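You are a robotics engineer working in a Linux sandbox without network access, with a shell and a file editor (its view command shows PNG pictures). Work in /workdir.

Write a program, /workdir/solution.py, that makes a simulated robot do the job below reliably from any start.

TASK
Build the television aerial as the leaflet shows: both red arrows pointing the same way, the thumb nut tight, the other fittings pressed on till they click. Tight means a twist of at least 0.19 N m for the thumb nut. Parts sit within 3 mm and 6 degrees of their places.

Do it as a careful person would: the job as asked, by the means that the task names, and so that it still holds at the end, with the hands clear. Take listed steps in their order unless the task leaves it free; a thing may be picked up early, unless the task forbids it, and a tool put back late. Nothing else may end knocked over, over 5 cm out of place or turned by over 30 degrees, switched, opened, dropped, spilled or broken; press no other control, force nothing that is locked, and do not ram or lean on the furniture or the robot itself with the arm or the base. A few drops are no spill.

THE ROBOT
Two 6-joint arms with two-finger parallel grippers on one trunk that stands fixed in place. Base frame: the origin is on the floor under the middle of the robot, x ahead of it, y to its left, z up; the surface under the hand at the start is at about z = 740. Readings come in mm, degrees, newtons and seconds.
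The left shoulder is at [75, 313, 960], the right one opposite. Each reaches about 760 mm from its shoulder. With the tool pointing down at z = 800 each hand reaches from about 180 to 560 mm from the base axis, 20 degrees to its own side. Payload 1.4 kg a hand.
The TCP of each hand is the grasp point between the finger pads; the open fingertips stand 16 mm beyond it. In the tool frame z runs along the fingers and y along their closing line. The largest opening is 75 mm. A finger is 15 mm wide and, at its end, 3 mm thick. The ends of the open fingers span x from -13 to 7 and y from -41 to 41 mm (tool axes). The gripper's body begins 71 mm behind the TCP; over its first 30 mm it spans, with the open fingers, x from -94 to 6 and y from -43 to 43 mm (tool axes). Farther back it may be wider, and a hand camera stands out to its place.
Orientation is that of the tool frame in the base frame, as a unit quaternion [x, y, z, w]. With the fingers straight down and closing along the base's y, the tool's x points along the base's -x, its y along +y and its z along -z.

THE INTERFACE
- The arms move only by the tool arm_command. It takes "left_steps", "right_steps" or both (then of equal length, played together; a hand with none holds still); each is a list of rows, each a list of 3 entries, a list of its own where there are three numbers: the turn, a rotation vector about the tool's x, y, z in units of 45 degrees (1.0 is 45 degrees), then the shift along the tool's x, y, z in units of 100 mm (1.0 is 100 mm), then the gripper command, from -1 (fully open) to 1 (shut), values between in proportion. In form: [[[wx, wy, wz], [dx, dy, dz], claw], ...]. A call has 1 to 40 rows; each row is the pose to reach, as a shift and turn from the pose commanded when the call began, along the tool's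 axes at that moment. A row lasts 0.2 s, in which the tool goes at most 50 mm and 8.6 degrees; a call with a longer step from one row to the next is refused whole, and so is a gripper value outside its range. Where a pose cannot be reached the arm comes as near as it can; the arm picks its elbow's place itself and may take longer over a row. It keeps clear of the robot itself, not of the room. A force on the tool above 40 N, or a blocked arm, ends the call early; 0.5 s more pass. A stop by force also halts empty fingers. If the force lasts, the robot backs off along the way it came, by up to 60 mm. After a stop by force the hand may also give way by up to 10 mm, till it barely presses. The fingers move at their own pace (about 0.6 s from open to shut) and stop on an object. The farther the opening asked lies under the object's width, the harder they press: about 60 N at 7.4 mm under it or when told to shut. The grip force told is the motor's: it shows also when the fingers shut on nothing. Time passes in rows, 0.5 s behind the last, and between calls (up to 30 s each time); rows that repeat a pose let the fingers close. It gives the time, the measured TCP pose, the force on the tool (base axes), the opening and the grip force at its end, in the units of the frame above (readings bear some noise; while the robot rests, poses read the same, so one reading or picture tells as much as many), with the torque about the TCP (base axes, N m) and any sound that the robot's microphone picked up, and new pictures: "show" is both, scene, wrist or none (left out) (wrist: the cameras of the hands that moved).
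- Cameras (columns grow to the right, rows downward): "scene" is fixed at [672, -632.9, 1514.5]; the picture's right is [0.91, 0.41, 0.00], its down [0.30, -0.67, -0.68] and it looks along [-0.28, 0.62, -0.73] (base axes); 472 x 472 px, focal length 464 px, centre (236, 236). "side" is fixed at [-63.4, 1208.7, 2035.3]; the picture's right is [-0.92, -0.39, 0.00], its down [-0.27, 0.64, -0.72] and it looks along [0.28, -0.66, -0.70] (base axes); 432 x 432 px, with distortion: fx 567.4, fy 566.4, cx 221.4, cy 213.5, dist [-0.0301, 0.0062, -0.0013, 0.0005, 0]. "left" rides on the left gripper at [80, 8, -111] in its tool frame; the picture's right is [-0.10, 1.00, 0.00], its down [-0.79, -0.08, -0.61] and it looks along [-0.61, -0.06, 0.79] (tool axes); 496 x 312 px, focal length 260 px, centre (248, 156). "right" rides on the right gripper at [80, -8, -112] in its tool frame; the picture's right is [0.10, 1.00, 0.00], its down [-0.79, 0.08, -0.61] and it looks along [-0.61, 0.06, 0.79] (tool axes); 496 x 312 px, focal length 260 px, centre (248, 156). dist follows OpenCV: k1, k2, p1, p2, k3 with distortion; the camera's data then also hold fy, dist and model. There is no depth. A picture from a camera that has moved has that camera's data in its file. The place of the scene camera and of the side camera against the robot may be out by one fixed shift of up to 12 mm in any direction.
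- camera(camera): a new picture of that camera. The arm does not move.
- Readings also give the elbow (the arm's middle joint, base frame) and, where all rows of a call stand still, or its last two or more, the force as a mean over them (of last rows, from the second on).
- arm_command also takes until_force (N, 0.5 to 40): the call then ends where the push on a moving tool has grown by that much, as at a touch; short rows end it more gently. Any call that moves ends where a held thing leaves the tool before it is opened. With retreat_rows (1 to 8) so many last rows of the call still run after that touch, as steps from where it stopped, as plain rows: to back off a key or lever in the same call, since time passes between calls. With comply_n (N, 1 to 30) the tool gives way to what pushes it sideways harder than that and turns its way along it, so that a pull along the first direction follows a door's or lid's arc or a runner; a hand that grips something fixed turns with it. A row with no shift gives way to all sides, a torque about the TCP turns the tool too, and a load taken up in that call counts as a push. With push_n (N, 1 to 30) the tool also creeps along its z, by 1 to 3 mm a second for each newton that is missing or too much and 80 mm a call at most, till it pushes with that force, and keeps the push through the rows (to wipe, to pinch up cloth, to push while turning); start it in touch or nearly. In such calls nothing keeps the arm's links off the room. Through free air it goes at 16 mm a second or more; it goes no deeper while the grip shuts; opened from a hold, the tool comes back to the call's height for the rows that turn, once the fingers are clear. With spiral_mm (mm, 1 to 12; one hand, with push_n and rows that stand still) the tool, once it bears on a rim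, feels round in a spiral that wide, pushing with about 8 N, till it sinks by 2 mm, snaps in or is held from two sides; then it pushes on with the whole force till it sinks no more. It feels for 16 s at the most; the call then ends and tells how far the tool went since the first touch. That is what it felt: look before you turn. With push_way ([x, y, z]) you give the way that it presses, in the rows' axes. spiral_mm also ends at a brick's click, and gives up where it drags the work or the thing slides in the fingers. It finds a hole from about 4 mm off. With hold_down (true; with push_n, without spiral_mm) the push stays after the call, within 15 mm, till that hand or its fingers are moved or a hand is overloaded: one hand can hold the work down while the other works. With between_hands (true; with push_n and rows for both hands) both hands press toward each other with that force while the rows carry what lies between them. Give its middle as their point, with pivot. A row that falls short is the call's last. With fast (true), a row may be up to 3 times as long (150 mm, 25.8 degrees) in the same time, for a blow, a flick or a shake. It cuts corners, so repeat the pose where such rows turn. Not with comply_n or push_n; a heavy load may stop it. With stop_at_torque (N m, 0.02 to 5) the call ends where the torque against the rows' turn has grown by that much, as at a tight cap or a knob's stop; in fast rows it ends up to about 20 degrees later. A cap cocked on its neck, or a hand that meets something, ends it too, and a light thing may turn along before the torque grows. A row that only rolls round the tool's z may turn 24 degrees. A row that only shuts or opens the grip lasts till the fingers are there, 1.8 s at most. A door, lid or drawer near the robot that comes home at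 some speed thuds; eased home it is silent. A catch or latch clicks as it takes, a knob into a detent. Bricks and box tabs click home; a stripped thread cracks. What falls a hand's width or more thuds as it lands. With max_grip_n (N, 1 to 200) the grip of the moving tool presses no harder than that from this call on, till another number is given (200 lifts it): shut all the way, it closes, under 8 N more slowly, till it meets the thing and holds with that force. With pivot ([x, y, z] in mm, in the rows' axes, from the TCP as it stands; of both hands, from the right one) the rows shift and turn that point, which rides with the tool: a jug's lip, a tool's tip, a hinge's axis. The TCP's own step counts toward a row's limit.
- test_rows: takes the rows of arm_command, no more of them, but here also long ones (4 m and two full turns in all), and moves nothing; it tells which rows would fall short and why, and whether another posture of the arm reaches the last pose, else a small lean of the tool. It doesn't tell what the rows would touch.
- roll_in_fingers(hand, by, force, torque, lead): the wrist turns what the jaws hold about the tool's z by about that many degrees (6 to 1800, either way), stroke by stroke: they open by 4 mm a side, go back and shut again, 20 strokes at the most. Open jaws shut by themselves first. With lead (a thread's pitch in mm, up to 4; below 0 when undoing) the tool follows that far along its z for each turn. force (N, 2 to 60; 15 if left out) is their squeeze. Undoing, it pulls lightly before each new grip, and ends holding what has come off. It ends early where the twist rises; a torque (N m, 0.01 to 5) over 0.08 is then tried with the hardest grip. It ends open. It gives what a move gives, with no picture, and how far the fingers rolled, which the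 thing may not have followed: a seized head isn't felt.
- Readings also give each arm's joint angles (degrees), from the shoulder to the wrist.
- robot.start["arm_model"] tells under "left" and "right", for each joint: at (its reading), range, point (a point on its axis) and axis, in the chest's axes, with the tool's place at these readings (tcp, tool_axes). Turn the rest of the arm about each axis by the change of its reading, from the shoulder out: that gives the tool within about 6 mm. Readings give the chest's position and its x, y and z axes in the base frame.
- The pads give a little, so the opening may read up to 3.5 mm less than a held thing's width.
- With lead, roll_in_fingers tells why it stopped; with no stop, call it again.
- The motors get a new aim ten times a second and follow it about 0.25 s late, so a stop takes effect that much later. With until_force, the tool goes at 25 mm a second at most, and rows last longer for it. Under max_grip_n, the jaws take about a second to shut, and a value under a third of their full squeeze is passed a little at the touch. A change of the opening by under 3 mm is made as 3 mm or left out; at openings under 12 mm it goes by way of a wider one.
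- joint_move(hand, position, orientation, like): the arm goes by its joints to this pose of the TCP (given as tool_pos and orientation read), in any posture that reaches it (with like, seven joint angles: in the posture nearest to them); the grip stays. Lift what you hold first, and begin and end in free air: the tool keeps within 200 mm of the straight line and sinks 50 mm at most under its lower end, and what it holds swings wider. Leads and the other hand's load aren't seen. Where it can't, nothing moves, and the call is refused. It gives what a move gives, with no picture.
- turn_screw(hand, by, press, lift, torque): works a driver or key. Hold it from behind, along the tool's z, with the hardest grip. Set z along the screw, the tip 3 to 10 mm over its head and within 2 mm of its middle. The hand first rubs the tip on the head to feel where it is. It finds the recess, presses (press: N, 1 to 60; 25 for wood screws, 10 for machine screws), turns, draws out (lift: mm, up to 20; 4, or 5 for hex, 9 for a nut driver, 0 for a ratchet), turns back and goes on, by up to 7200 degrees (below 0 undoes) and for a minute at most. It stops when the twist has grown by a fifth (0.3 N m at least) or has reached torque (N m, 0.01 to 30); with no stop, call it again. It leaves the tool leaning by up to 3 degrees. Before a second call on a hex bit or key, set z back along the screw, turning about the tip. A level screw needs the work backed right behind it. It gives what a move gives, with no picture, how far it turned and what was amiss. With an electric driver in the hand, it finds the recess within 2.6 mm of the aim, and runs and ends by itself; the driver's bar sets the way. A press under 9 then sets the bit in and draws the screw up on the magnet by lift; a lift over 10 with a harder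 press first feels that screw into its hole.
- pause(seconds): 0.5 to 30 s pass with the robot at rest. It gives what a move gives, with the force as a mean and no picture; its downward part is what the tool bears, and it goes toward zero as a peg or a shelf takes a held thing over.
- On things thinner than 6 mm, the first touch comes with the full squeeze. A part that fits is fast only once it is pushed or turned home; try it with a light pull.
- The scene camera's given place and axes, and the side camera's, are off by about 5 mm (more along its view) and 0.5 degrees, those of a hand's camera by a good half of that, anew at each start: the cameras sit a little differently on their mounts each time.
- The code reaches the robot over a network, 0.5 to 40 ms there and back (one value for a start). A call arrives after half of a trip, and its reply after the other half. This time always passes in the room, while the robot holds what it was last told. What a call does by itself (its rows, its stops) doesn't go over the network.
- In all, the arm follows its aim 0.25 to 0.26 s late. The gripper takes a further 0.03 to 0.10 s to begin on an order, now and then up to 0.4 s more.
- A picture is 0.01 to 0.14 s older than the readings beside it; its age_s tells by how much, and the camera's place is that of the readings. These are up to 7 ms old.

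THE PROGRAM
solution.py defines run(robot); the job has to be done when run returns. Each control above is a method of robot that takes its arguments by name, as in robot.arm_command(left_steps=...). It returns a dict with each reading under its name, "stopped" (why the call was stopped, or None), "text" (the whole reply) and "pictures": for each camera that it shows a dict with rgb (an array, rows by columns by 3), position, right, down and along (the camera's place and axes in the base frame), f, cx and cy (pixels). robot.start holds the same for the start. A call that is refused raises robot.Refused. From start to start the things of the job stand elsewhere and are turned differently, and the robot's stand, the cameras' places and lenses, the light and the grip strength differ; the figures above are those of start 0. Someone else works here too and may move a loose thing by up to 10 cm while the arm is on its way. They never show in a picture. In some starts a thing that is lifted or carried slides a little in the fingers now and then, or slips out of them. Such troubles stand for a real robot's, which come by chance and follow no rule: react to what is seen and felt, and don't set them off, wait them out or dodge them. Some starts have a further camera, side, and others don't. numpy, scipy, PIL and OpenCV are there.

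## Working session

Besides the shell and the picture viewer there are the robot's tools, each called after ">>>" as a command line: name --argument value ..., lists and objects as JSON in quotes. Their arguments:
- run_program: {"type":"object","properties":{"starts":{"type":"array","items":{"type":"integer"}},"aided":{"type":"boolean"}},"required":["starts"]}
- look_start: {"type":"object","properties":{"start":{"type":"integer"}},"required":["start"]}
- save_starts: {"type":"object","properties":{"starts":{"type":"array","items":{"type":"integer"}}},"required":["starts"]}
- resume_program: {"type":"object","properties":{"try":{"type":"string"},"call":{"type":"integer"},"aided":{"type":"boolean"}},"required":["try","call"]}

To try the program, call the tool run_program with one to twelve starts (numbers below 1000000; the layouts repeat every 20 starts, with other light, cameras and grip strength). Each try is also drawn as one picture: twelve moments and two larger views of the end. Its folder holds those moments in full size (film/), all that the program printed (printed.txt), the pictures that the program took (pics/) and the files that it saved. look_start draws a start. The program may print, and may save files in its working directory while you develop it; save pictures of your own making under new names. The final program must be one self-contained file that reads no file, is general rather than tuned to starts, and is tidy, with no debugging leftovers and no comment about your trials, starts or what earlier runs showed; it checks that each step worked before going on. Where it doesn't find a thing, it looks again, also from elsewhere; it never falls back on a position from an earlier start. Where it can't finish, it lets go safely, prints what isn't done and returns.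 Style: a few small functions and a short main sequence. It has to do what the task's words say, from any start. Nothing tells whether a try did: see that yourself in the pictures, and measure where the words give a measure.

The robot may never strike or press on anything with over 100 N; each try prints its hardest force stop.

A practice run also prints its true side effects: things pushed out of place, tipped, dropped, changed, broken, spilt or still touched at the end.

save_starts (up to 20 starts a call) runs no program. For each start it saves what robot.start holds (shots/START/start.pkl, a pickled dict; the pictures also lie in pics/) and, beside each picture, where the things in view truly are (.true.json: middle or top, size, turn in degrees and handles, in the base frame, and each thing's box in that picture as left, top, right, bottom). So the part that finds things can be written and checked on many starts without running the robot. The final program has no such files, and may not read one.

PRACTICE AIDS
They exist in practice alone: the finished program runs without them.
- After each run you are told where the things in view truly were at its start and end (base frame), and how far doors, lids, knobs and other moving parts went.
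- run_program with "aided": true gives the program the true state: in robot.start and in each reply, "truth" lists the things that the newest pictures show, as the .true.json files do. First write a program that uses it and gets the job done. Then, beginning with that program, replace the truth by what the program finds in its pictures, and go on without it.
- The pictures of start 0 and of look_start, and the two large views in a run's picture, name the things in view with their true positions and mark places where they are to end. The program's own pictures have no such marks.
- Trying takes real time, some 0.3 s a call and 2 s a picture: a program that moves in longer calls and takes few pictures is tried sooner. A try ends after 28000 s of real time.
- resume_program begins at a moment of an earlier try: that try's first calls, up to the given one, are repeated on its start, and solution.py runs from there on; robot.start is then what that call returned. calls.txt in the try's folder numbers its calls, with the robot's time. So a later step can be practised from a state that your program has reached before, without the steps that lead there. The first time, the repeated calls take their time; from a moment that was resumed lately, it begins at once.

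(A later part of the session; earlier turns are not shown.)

>>> run_program --starts '[3]' --aided true

```text
start 3: the program crashed; ended at 99 s after 38 calls; force stops 0; side effects: ae mast is still touched; picture: runs/011_start3/film.png
truly, at the start (base frame, mm): aerial foot middle [379.0, -1.0, 759.0], turned 125.0 degrees; aerial boom middle [214.0, -3.0, 749.0], turned -93.0 degrees; thick washer middle [220.0, -278.0, 750.0], turned 90.0 degrees; aerial mast middle [280.0, -248.0, 815.0], turned -90.0 degrees; gain knob middle [324.0, -226.0, 756.0], turned 103.0 degrees; thumb nut middle [220.0, -338.0, 755.0], turned 90.0 degrees; reflector grid middle [455.0, -328.0, 797.0], turned 0.0 degrees; loop dipole middle [375.0, -328.0, 760.0], turned 0.0 degrees; dipole lid middle [314.0, -319.0, 754.0], turned 106.0 degrees; director rod middle [297.0, 343.0, 760.0], turned -6.0 degrees; director rod middle [422.0, 330.0, 760.0], turned -6.0 degrees; director rod middle [257.0, 300.0, 755.0], turned 170.0 degrees; director rod middle [380.0, 334.0, 760.0], turned -6.0 degrees; director rod middle [213.0, 352.0, 760.0], turned -6.0 degrees; director rod middle [338.0, 338.0, 760.0], turned -6.0 degrees; director rod middle [464.0, 325.0, 760.0], turned -6.0 degrees
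truly, at the end (base frame, mm): aerial foot middle [379.0, -1.0, 759.0], turned 125.0 degrees; aerial boom middle [214.0, -3.0, 749.0], turned -93.0 degrees; thick washer middle [220.0, -278.0, 750.0], turned 90.0 degrees; aerial mast middle [378.0, -31.0, 835.0], turned -24.0 degrees; gain knob middle [324.0, -226.0, 756.0], turned 103.0 degrees; thumb nut middle [220.0, -338.0, 755.0], turned 90.0 degrees; reflector grid middle [455.0, -328.0, 797.0], turned 0.0 degrees; loop dipole middle [375.0, -328.0, 760.0], turned 0.0 degrees; dipole lid middle [314.0, -319.0, 754.0], turned 106.0 degrees; director rod middle [297.0, 343.0, 760.0], turned -6.0 degrees; director rod middle [422.0, 330.0, 760.0], turned -6.0 degrees; director rod middle [257.0, 300.0, 755.0], turned 170.0 degrees; director rod middle [380.0, 334.0, 760.0], turned -6.0 degrees; director rod middle [213.0, 352.0, 760.0], turned -6.0 degrees; director rod middle [338.0, 338.0, 760.0], turned -6.0 degrees; director rod middle [464.0, 325.0, 760.0], turned -6.0 degrees
1.0, 759.0], 125.0, 0, [740.0, 779.0]) ([381.0, -2.0, 835.0], -56.0, 1, [768.0, 902.0])
4 [ 0.34 -0.44  0.22] ([], [-2.0, -0.2, 6.2], 15.2) ([379.0, -1.0, 759.0], 125.0, 0, [740.0, 779.0]) ([381.0, -2.0, 835.0], -56.0, 1, [768.0, 902.0])
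8 [ 0.45 -0.34  0.3 ] ([], [-1.9, -0.8, 5.5], 15.2) ([379.0, -1.0, 759.0], 125.0, 0, [740.0, 779.0]) ([381.0, -2.0, 835.0], -56.0, 0, [768.0, 902.0])
14 [ 0.45 -0.42  0.44] ([], [-2.4, -0.9, 2.8], 15.2) ([379.0, -1.0, 759.0], 125.0, 0, [740.0, 779.0]) ([381.0, -2.0, 835.0], -55.0, 0, [768.0, 902.0])
0 [ 0.35 -0.33  0.07] ([], [1.2, 1.2, 10.2], 15.2) ([379.0, -1.0, 759.0], 125.0, 0, [740.0, 779.0]) ([381.0, -2.0, 835.0], -56.0, 0, [768.0, 902.0])
1 [ -4.42 -14.17   0.41] ([], [-1.0, 2.4, 7.2], 15.2) ([379.0, -1.0, 759.0], 125.0, 0, [740.0, 779.0]) ([377.0, -12.0, 835.0], -40.0, 7, [768.0, 903.0])
2 [ -5.22 -36.25  -0.71] ([], [-0.6, 2.8, 6.2], 15.2) ([379.0, -1.0, 759.0], 125.0, 0, [740.0, 779.0]) ([379.0, -30.0, 835.0], -24.0, 12, [768.0, 902.0])
3 [ -4.85 -35.58  -0.51] (['right hand out of reach, approached as far as the arm can: row 1 (row 1: joint 6 at its end (1 is at the shoulder); short by 15.0 mm and 5.0 degrees)'], [0.9, 2.1, 7.1], 15.2) ([379.0, -1.0, 759.0], 125.0, 0, [740.0, 779.0]) ([379.0, -31.0, 835.0], -24.0, 13, [768.0, 902.0])
Traceback (most recent call last):
  File "solution.py", line 1054, in run
    a.line(shift(0,0,G[2,3]-a.tool[2,3])@a.tool,3,hold=1,free=False); release(w,plan)
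    ~~~~~~^^^^^^^^^^^^^^^^^^^^^^^^^^^^^^^^^^^^^^^^^^^^^^^^^^^^^^^^^^
  File "solution.py", line 617, in line
    return self.follow(self.solve(poses), **options)
           ~~~~~~~~~~~^^^^^^^^^^^^^^^^^^^^^^^^^^^^^^
  File "solution.py", line 600, in follow
    reply = self.call(self.rows(targets[k:k + 40]), **(options if k + 40 >= len(targets) else {}))
  File "solution.py", line 592, in call
    return self.take(self.robot.arm_command(**{self.hand + '_steps': rows}, **options))
                     ~~~~~~~~~~~~~~~~~~~~~~^^^^^^^^^^^^^^^^^^^^^^^^^^^^^^^^^^^^^^^^^^^
Refused: row 1 steps farther than a row can; nothing moved
```

```bash
cd /workdir && ls && ls src exp tools runs && wc -l src/*.py exp/*.py && head -c 6000 runs/011_start3/printed.txt
```

```text
exp
mk
pics
runs
shots
solution.py
src
start0
tools
v
exp:
common.py
data.py
e1.py
fric.py
self.py
t1.py

runs:
002_start1
003_start0
004_start4
005_start4
006_start12
006_start2
006_start4
007_start6
008_start3
008_start4
009_start4
010_start8
011_start3

src:
10_geometry.py
20_shapes.py
30_parts.py
40_view.py
50_arm.py
60_world.py
70_moves.py
80_hands.py

tools:
armfit.py
base.py
cal.py
crop.py
ekf.py
fb.py
fing.py
kin.py
lib.py
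models.py
mont.py
ortho.py
tab.py
vis.py
  152 src/10_geometry.py
  122 src/20_shapes.py
  108 src/30_parts.py
  128 src/40_view.py
  129 src/50_arm.py
  168 src/60_world.py
   94 src/70_moves.py
   74 src/80_hands.py
   37 exp/common.py
   24 exp/data.py
   12 exp/e1.py
   14 exp/fric.py
   22 exp/self.py
   31 exp/t1.py
 1115 total
mount 0.8741354593531203
mount 0.86938869791918
left 0.8587999469990587 [ 0.37  0.16  0.02 -0.16  0.67  1.78] [-0.22  1.94  3.17]
right 0.8779371222275886 [ 0.08 -0.93  0.38 -4.29  1.13 -0.83] [-19.31   1.11   1.03]
plan mast right 6 (31.6, 31.6) [ 15.   2. 133.  43. -10. -75.] [ 43.  44.  72.  62. -10. -82.]
 seen pre [np.float64(0.61)]
 seen at [np.float64(0.58)]
 closed mast ([], [1.1, 0.1, 0.6], 15.2) 57.9
 seen held [np.float64(0.67)]
 inhand [ 2.72  0.07  2.42  0.11 -1.1   0.35] 15.2 [ 277.43 -250.33  781.5 ] ([278.0, -248.0, 847.0], -90.0, 0, [780.0, 914.0])
 seen hover [np.float64(0.71), np.float64(0.7)]
 seen near [np.float64(0.75), np.float64(0.62)]
 before [ 1.23 -0.33 26.58 -0.08 -0.34 -0.12] ([380.0, -2.0, 839.0], -55.0, 0, [772.0, 906.0])
 push 85.5 None (['the right tool went since the first touch: [0.4, -0.3, 0.0]'], [-1.0, 1.0, 10.3], 15.2) [ 2.53  1.66 21.43  0.67 -0.01 -1.22] ([381.0, -2.0, 835.0], -56.0, 1, [768.0, 902.0]) ([379.0, -1.0, 759.0], 125.0, 0, [740.0, 779.0])
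([], [-0.7, 1.5, 9.5], 15.2) [381.05  -2.48 868.69]
2 [ 0.34 -0.44  0.22] ([], [-1.2, 0.9, 10.2], 15.2) ([379.0, -1.0, 759.0], 125.0, 0, [740.0, 779.0]) ([381.0, -2.0, 835.0], -56.0, 1, [768.0, 902.0])
4 [ 0.34 -0.44  0.22] ([], [-2.0, -0.2, 6.2], 15.2) ([379.0, -1.0, 759.0], 125.0, 0, [740.0, 779.0]) ([381.0, -2.0, 835.0], -56.0, 1, [768.0, 902.0])
8 [ 0.45 -0.34  0.3 ] ([], [-1.9, -0.8, 5.5], 15.2) ([379.0, -1.0, 759.0], 125.0, 0, [740.0, 779.0]) ([381.0, -2.0, 835.0], -56.0, 0, [768.0, 902.0])
14 [ 0.45 -0.42  0.44] ([], [-2.4, -0.9, 2.8], 15.2) ([379.0, -1.0, 759.0], 125.0, 0, [740.0, 779.0]) ([381.0, -2.0, 835.0], -55.0, 0, [768.0, 902.0])
0 [ 0.35 -0.33  0.07] ([], [1.2, 1.2, 10.2], 15.2) ([379.0, -1.0, 759.0], 125.0, 0, [740.0, 779.0]) ([381.0, -2.0, 835.0], -56.0, 0, [768.0, 902.0])
1 [ -4.42 -14.17   0.41] ([], [-1.0, 2.4, 7.2], 15.2) ([379.0, -1.0, 759.0], 125.0, 0, [740.0, 779.0]) ([377.0, -12.0, 835.0], -40.0, 7, [768.0, 903.0])
2 [ -5.22 -36.25  -0.71] ([], [-0.6, 2.8, 6.2], 15.2) ([379.0, -1.0, 759.0], 125.0, 0, [740.0, 779.0]) ([379.0, -30.0, 835.0], -24.0, 12, [768.0, 902.0])
3 [ -4.85 -35.58  -0.51] (['right hand out of reach, approached as far as the arm can: row 1 (row 1: joint 6 at its end (1 is at the shoulder); short by 15.0 mm and 5.0 degrees)'], [0.9, 2.1, 7.1], 15.2) ([379.0, -1.0, 759.0], 125.0, 0, [740.0, 779.0]) ([379.0, -31.0, 835.0], -24.0, 13, [768.0, 902.0])
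Traceback (most recent call last):
  File "solution.py", line 1054, in run
    a.line(shift(0,0,G[2,3]-a.tool[2,3])@a.tool,3,hold=1,free=False); release(w,plan)
    ~~~~~~^^^^^^^^^^^^^^^^^^^^^^^^^^^^^^^^^^^^^^^^^^^^^^^^^^^^^^^^^^
  File "solution.py", line 617, in line
    return self.follow(self.solve(poses), **options)
           ~~~~~~~~~~~^^^^^^^^^^^^^^^^^^^^^^^^^^^^^^
  File "solution.py", line 600, in follow
    reply = self.call(self.rows(targets[k:k + 40]), **(options if k + 40 >= len(targets) else {}))
  File "solution.py", line 592, in call
    return self.take(self.robot.arm_command(**{self.hand + '_steps': rows}, **options))
                     ~~~~~~~~~~~~~~~~~~~~~~^^^^^^^^^^^^^^^^^^^^^^^^^^^^^^^^^^^^^^^^^^^
Refused: row 1 steps farther than a row can; nothing moved
```

```bash
cd /workdir && cat src/10_geometry.py src/20_shapes.py src/30_parts.py
```

```text
"""Builds the set-top aerial with two arms, guided by the cameras on the hands.

Lengths are in mm, angles in degrees, poses are 4 x 4 matrices in the base frame.
"""
import itertools

import cv2
import numpy as np

TABLE = 740.0
BOARD = 748.0
X, Y, Z = np.eye(3)


class Trouble(Exception):
    """A step could not be done."""


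# ---------------------------------------------------------------- poses

def frame(R=np.eye(3), p=(0, 0, 0)):
    M = np.eye(4)
    M[:3, :3], M[:3, 3] = R, p
    return M


def shift(*p):
    return frame(p=np.ravel(p))


def turn(axis, degrees=1.0):
    return frame(cv2.Rodrigues(np.radians(degrees) * np.asarray(axis, float))[0])


def inv(M):
    return frame(M[:3, :3].T, -M[:3, :3].T @ M[:3, 3])


def apply(M, points):
    return np.asarray(points, float) @ M[:3, :3].T + M[:3, 3]


def norm(v):
    return np.sqrt((np.asarray(v) ** 2).sum(-1))


def unit(v):
    return v / (norm(v)[..., None] + 1e-12)


def step(v):
    """The pose made of a shift and a rotation vector in radians."""
    return frame(cv2.Rodrigues(v[3:])[0], v[:3])


def gap(A, B):
    """The step that leads from pose A to pose B, in the axes of A."""
    D = inv(A) @ B
    return np.concatenate([D[:3, 3], cv2.Rodrigues(D[:3, :3])[0][:, 0]])


def apart(A, B):
    """Distance and angle between two poses."""
    g = gap(A, B)
    return norm(g[:3]), np.degrees(norm(g[3:]))


def between(A, B, t):
    return A @ step(gap(A, B) * t)


def adjoint(M):
    """Carries a small step from the frame M into the frame that M is given in."""
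    A = np.zeros((6, 6))
    A[:3, :3] = A[3:, 3:] = M[:3, :3]
    A[:3, 3:] = np.cross(M[:3, 3], M[:3, :3].T).T
    return A


def spread(*sigmas, about=np.eye(4)):
    """Covariance of a pose from six deviations, taken in the frame `about`."""
    A = adjoint(about) * np.concatenate([sigmas[:3], np.radians(sigmas[3:])])
    return A @ A.T


def yaw_of(M):
    return np.degrees(np.arctan2(M[1, 0], M[0, 0]))


def aligning(a, b):
    """The least turn that takes direction a to direction b."""
    axis = np.cross(a, b)
    return turn(unit(axis), np.degrees(np.arctan2(norm(axis), np.dot(a, b))))


def pointing(p, yaw=0, pitch=0, lean=0):
    """A tool at p with its fingers down, then pitched forward and leant sideways."""
    return shift(p) @ turn(Z, yaw) @ turn(Y, 180 - pitch) @ turn(X, lean)


# ---------------------------------------------------------------- arm model

SIDE = {'left': 1, 'right': -1}
LOW = np.array([-148, -88, 14, -88, -88, -118.])
HIGH = np.array([148, 118, 175, 88, 88, 118.])
JOINT_AXES = (2, 1, 1, 1, 0, 2)
LINKS = ((20, 0, 0), (0, 0, 264), (-60, 0, 245), (0, 0, 74), (0, 0, 0))
TCP = shift(44, 0, 166.6)


def shoulder(hand):
    return np.array([60, 300 * SIDE[hand], 960.])


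def chain(hand, q):
    """The frames of the six joints, and the tool's."""
    M, frames = np.eye(4), []
    for link, axis, angle in zip((shoulder(hand),) + LINKS, JOINT_AXES, np.radians(q)):
        A, i, j = shift(link), (axis + 1) % 3, (axis + 2) % 3
        A[i, i] = A[j, j] = np.cos(angle)
        A[j, i], A[i, j] = np.sin(angle), -np.sin(angle)
        M = M @ A
        frames.append(M)
    return frames + [M @ TCP]


def forward(hand, q):
    return chain(hand, q)[-1]


def inverse(hand, G):
    """Joint angles for one tool pose or a stack of them; out of reach the elbow is straight."""
    R = G[..., :3, :3]
    W = G[..., :3, 3] - R @ TCP[:3, 3] - shoulder(hand)
    azimuth = np.arctan2(W[..., 1], W[..., 0])
    c, s = np.cos(azimuth)[..., None], np.sin(azimuth)[..., None]
    out, side = c * R[..., 0, :] + s * R[..., 1, :], c * R[..., 1, :] - s * R[..., 0, :]
    pitch = np.arctan2(out[..., 2], R[..., 2, 2]) % (2 * np.pi)
    a = norm(W[..., :2]) - 20 - 74 * np.sin(pitch)
    b = W[..., 2] - 74 * np.cos(pitch)
    fore = np.hypot(60, 245)
    bend = np.arccos(np.clip((a * a + b * b - 264 ** 2 - fore ** 2) / (2 * 264 * fore), -1, 1))
    upper = np.arctan2(a, b) - np.arctan2(fore * np.sin(bend), 264 + fore * np.cos(bend))
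    elbow = bend + np.arctan2(60, 245)
    return np.degrees(np.stack([azimuth, upper, elbow, pitch - upper - elbow,
                                -np.arcsin(np.clip(side[..., 2], -1, 1)),
                                np.arctan2(side[..., 0], side[..., 1])], -1))


def leeway(q):
    """Degrees left before a joint's limit; a nearly straight elbow counts as one."""
    return np.minimum(q - LOW - [0, 0, 12, 0, 0, 0], HIGH - q).min(-1)


# ---------------------------------------------------------------- shapes

def rect(a, b, z, x=0, y=0, r=0):
    """The corners of a level rectangle, rounded by r."""
    arc = np.linspace(0, 1, 9 if r > 8 else 4 if r else 1)
    return np.array([[x + i * (a / 2 - r) + r * np.cos(t), y + j * (b / 2 - r) + r * np.sin(t), z]
                     for k, (i, j) in enumerate(((1, 1), (-1, 1), (-1, -1), (1, -1)))
                     for t in (k + arc) * np.pi / 2])


def ring(d, z, x=0, y=0):
    t = np.linspace(0, 2 * np.pi, 32 if d > 12 else 16, endpoint=False)
    return np.c_[x + d / 2 * np.cos(t), y + d / 2 * np.sin(t), z + 0 * t]


def cuboid(low, high):
    (x, y, _), (a, b, _) = np.add(low, high) / 2, np.subtract(high, low)
    return np.r_[rect(a, b, low[2], x, y), rect(a, b, high[2], x, y)]


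class Shape:
    """Convex solids, with the edges that a camera can see of them and a box round each."""

    def __init__(self):
        self.solids, self.boxes, self.edges = [], np.zeros((0, 8, 3)), np.zeros((0, 14))

    def loft(self, *rings, skip=(), see=1.0, solid=True):
        V = np.array(rings, float)
        W, middle = np.roll(V, -1, 1), V.mean((0, 1))
        N = unit(np.cross(W[1:] - V[:-1], V[1:] - W[:-1]))
        N *= np.sign(((V[1:] + W[:-1] - 2 * middle) * N).sum(-1))[..., None]
        caps = []
        for R in (V[0], V[-1]):
            n = unit(np.cross(R - R.mean(0), np.roll(R, -1, 0) - R.mean(0)).sum(0))
            caps.append(n * np.sign(n @ (R[0] - middle)))
        faces = np.r_[N.reshape(-1, 3), caps]
        if solid:
            self.solids.append(np.c_[faces, -(V.reshape(-1, 3) @ faces.T).max(0)])
        self.boxes = np.r_[self.boxes, [cuboid(V.min((0, 1)), V.max((0, 1)))]]
        if see:
            bands = np.concatenate([[0 * N[0] + caps[0]], N, [0 * N[0] + caps[1]]])
            for k in sorted(set(range(len(V))) - set(skip)):
                self.add(V[k], W[k], bands[k], bands[k + 1], see)
            for k in range(len(N)):
                self.add(V[k], V[k + 1], N[k], np.roll(N[k], 1, 0), see)
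        return self

    def add(self, a, b, n1, n2, weight, sharp=False):
        self.edges = np.r_[self.edges, np.c_[a, b, n1, n2, ((n1 * n2).sum(1) < .8) | sharp, np.full(len(a), weight)]]

    def mark(self, outline, normal=Z, see=1.0):
        """An outline that is printed on a face, or a hole in it."""
        R = np.array(outline, float)
        self.add(R, np.roll(R, -1, 0), 0 * R + normal, 0 * R + normal, see, True)
        return self

    def box(self, a, b, z0, z1, x=0, y=0, r=0, **options):
        return self.loft(rect(a, b, z0, x, y, r), rect(a, b, z1, x, y, r), **options)

    def disc(self, d, z0, z1, x=0, y=0, **options):
        return self.loft(ring(d, z0, x, y), ring(d, z1, x, y), **options)

    def bar(self, d, a, b, **options):
        R = apply(aligning(Z, unit(np.subtract(b, a))), ring(d, 0))
        return self.loft(R + a, R + b, **options)


def finger_rings(width):
    for s in (1, -1):
        yield [np.array([[6.8, s * (width / 2 + inner), z], [6.8, s * (width / 2 + outer), z],
                         [far, s * (width / 2 + outer), z], [far, s * (width / 2 + inner), z]])
               for far, inner, outer, z in ((-4.7, -.2, 2.6, 15.8), (-28.4, .8, 7.2, -10.3),
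                                            (-57.9, 2.9, 20.95, -43.25), (-94, 3, 26, -58))]


def hand_shape(width):
    """What a hand's camera sees of its own gripper."""
    S = Shape().box(110, max(2 * width + 52, 100) if width < 25 else width + 52, -110, -59, x=-46, see=0)
    for R in finger_rings(width):
        S.loft(*R[:2], skip=(1,)).loft(*R[1:3], skip=(0, 1)).loft(*R[2:], see=0)
    return S


def hand_bodies(width):
    """Fingers, palm, motor, camera stalk and camera, each by its eight corners in the tool frame."""
    half = max(46, width / 2 + 27)
    return np.array([np.r_[a, b] for R in finger_rings(width) for a, b in zip(R, R[1:])] + [
        cuboid((-95, -half, -92), (9, half, -57)), cuboid((-95, -30, -200), (-14, 30, -92)),
        cuboid((-14, -12, -134), (80, 12, -122)), cuboid((70, -22, -143), (108, 22, -101))])


WRIST = cuboid((-100, -32, -30), (32, 32, 104))
FOREARM = cuboid((-92, -35, 0), (-28, 35, 270))
UPPER_ARM = cuboid((-50, -55, 0), (50, 55, 264))
POST = cuboid((-60, -60, -110), (60, 60, 55))
FAR = 40.0


def as_boxes(bodies):
    """Middles, axes and half sizes of cuboids given by their corners."""
    spans = (bodies[:, [0, 0, 4]] - bodies[:, [1, 3, 0]]) / 2
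    return bodies.mean(1), unit(spans).transpose(0, 2, 1), norm(spans)


def separation(bodies, boxes):
    """The least gap between eight-cornered bodies and boxes, up to FAR; negative if they overlap."""
    middle, axes, half = boxes
    V = (bodies[:, None] - middle[:, None]) @ axes
    rough = np.maximum(V.min(2) - half, -half - V.max(2)).max(-1)
    i, j = np.nonzero(rough < FAR)
    if not len(i):
        return FAR
    V = V[i, j]
    E = V[:, [1, 3, 4, 5, 6, 7]] - V[:, [0, 0, 0, 1, 2, 3]]
    A = np.concatenate([np.cross(E[:, [0, 0, 1, 0, 1]], E[:, [1, 2, 3, 4, 5]]),
                        np.cross(E[:, :, None], np.eye(3)).reshape(-1, 18, 3)], 1)
    size = norm(A)
    D, extent = A @ V.transpose(0, 2, 1), (np.abs(A) * half[j, None]).sum(-1)
    fine = np.where(size > 1e-3, (np.maximum(D.min(2), -D.max(2)) - extent) / (size + 1e-9), -1e3)
    return min(FAR, np.maximum(rough[i, j], fine.max(1)).min())


# ---------------------------------------------------------------- the kit

STUDS = dict(reflector=-178, dipole=-128, red=-82, orange=-46, yellow=46, green=81, blue=116, purple=151, white=186)
ROD_LENGTHS = dict(red=171, orange=161, yellow=151, green=141, blue=131, purple=121, white=111)
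SHINY = .2
PAD = np.array([1, 0, 10.])


def foot_shape():
    top = 29.5
    S = Shape().box(200, 120.3, 10, top, r=30.3).box(200, 120.6, 0, 10, r=30.2).mark(rect(25.2, 16.1, top))
    half = [[31.4, 9.4, top], [61.4, 9.4, top], [61.4, 23.7, top]]
    S.mark(half + [[86.4, 0, top]] + [[x, -y, z] for x, y, z in half[::-1]])
    return S.loft(ring(5.7, top, -62, -15), ring(5.7, 39.4, -62, -15), ring(4.1, 40.4, -62, -15))


def boom_shape():
    S = Shape().box(390, 21.9, 1.2, 12, x=3, r=3.5).mark(rect(14.6, 10.7, 12))
    S.mark([[18.7, 6.9, 12], [33.7, 0, 12], [18.7, -6.9, 12]])
    for x in STUDS.values():
        S.loft(rect(5.6, 9.5, 12, x), rect(5.6, 9.5, 17.4, x), rect(4, 7.9, 18.4, x))
    return S


def mast_shape():
    return Shape().box(24.4, 15.5, 0, 109.5).box(13.6, 9.7, 109.5, 120).disc(5.5, 120, 133.5, see=.4)


def rod_shape(length):
    S = Shape().box(14, 20, 0, 24).mark(rect(7, 11, 0), -Z, .5)
    for s in (1, -1):
        S.bar(4.5, (0, 10 * s, 13), (0, length / 2 * s, 13), skip=(0,), see=SHINY)
    return S


def dipole_shape():
    S = Shape().box(35.6, 48, 0, 23.6, solid=False).box(35.6, 48, 0, 15, see=0)
    S.mark(rect(30.1, 42.4, 23.6)).mark(rect(22.2, 33, 16))
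    for s in (1, -1):
        S.box(2.8, 48, 0, 23.6, x=16.4 * s, see=0).box(35.6, 2.8, 0, 23.6, y=22.6 * s, see=0)
        S.disc(5.8, 16, 17.9, y=10.1 * s, skip=(0,)).bar(4.5, (-8, 108 * s, 15), (8, 108 * s, 15), see=0)
        for x in (-11.4, 11.4):
            S.bar(4.5, (x, 24 * s, 15), (x, 102 * s, 15), skip=(0, 1), see=SHINY)
    return S


def reflector_shape():
    S = Shape().box(13.8, 23, 0, 14.5).box(9.4, 14.8, 14.5, 98)
    for z in (12, 34, 56, 78):
        S.bar(3.8, (0, -105.4, z), (0, 105.4, z), skip=(0, 1), see=SHINY)
    for y in (-105.4, 105.4):
        S.bar(3.2, (0, y, 12), (0, y, 78), skip=(0, 1), see=SHINY)
    return S


def lid_shape():
    return Shape().box(35.7, 47.8, 6.2, 13, r=2).box(29, 41, 0, 6.2, see=.3)


def washer_shape():
    return Shape().disc(25, 0, 4.6).mark(ring(6, 4.6))


def nut_shape():
    return Shape().disc(26.1, 0, 14).mark(ring(12, 14)).mark(ring(5.3, 14))


def knob_shape():
    return Shape().disc(21.8, 0, 16)


def grips(point, yaws, width, pitches, price=0, leans=(0,), firm=True):
    """Ways to hold a part: the tool's pose in the part's frame, the width held, a price, and
    whether the part can be pressed home in this grip."""
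    return [(pointing(point, yaw, 0, lean) @ turn(Y, -pitch) @ shift(-PAD), width, price + abs(pitch - 8) / 3, firm)
            for yaw in yaws for lean in leans for pitch in pitches]


class Part:
    """A thing of the kit. Its pose is in the tool frame while an arm holds it, else in the base frame."""

    def __init__(self, name, shape, symmetry, ways=()):
        self.name, self.shape, self.ways = name, shape, list(ways)
        self.turns = np.array([turn(Z, a) for a in np.arange(symmetry) * 360 / symmetry])
        corners = shape.boxes[0]
        self.middle = corners.mean(0)
        self.pose = self.holder = self.state = None
        self.fitted = False


def make_kit():
    ACROSS, ALONG, ROUND, TILTS = (0, 180), (90, 270), range(0, 360, 15), range(-30, 61, 10)
    parts = [
        Part('foot', foot_shape(), 1),
        Part('boom', boom_shape(), 1, grips((0, 0, 8.5), ACROSS, 22, range(-10, 21, 10)) +
             grips((0, 0, 10), ACROSS, 22, (-20, 30, 40), 5)),
        Part('mast', mast_shape(), 2, grips((0, 0, 92), ACROSS, 15.6, TILTS) + grips((0, 0, 92), ALONG, 24.6, TILTS, 8)),
        Part('dipole', dipole_shape(), 2, grips((0, 0, 11), ALONG, 36, TILTS)),
        Part('reflector', reflector_shape(), 2, grips((0, 0, 82), ALONG, 10, TILTS) + grips((0, 0, 90), ACROSS, 15, TILTS, 8)),
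        Part('lid', lid_shape(), 2, grips((0, 0, 12.5), ALONG, 36, range(-20, 31, 10)) +
             grips((0, 0, 12.5), ACROSS, 48, range(-20, 31, 10), 3)),
        Part('washer', washer_shape(), 24, grips((0, 0, 6.6), ROUND, 25, (0,))),
        Part('nut', nut_shape(), 24, grips((0, 0, 10), ROUND, 26.5, (0,))),
        Part('knob', knob_shape(), 24, grips((0, 0, 10.5), ROUND, 22, range(-30, 41, 10)))]
    parts += [Part(colour, rod_shape(length), 2, grips((0, 0, 13), ALONG, 14, TILTS)) for colour, length in ROD_LENGTHS.items()]
    return {part.name: part for part in parts}
```

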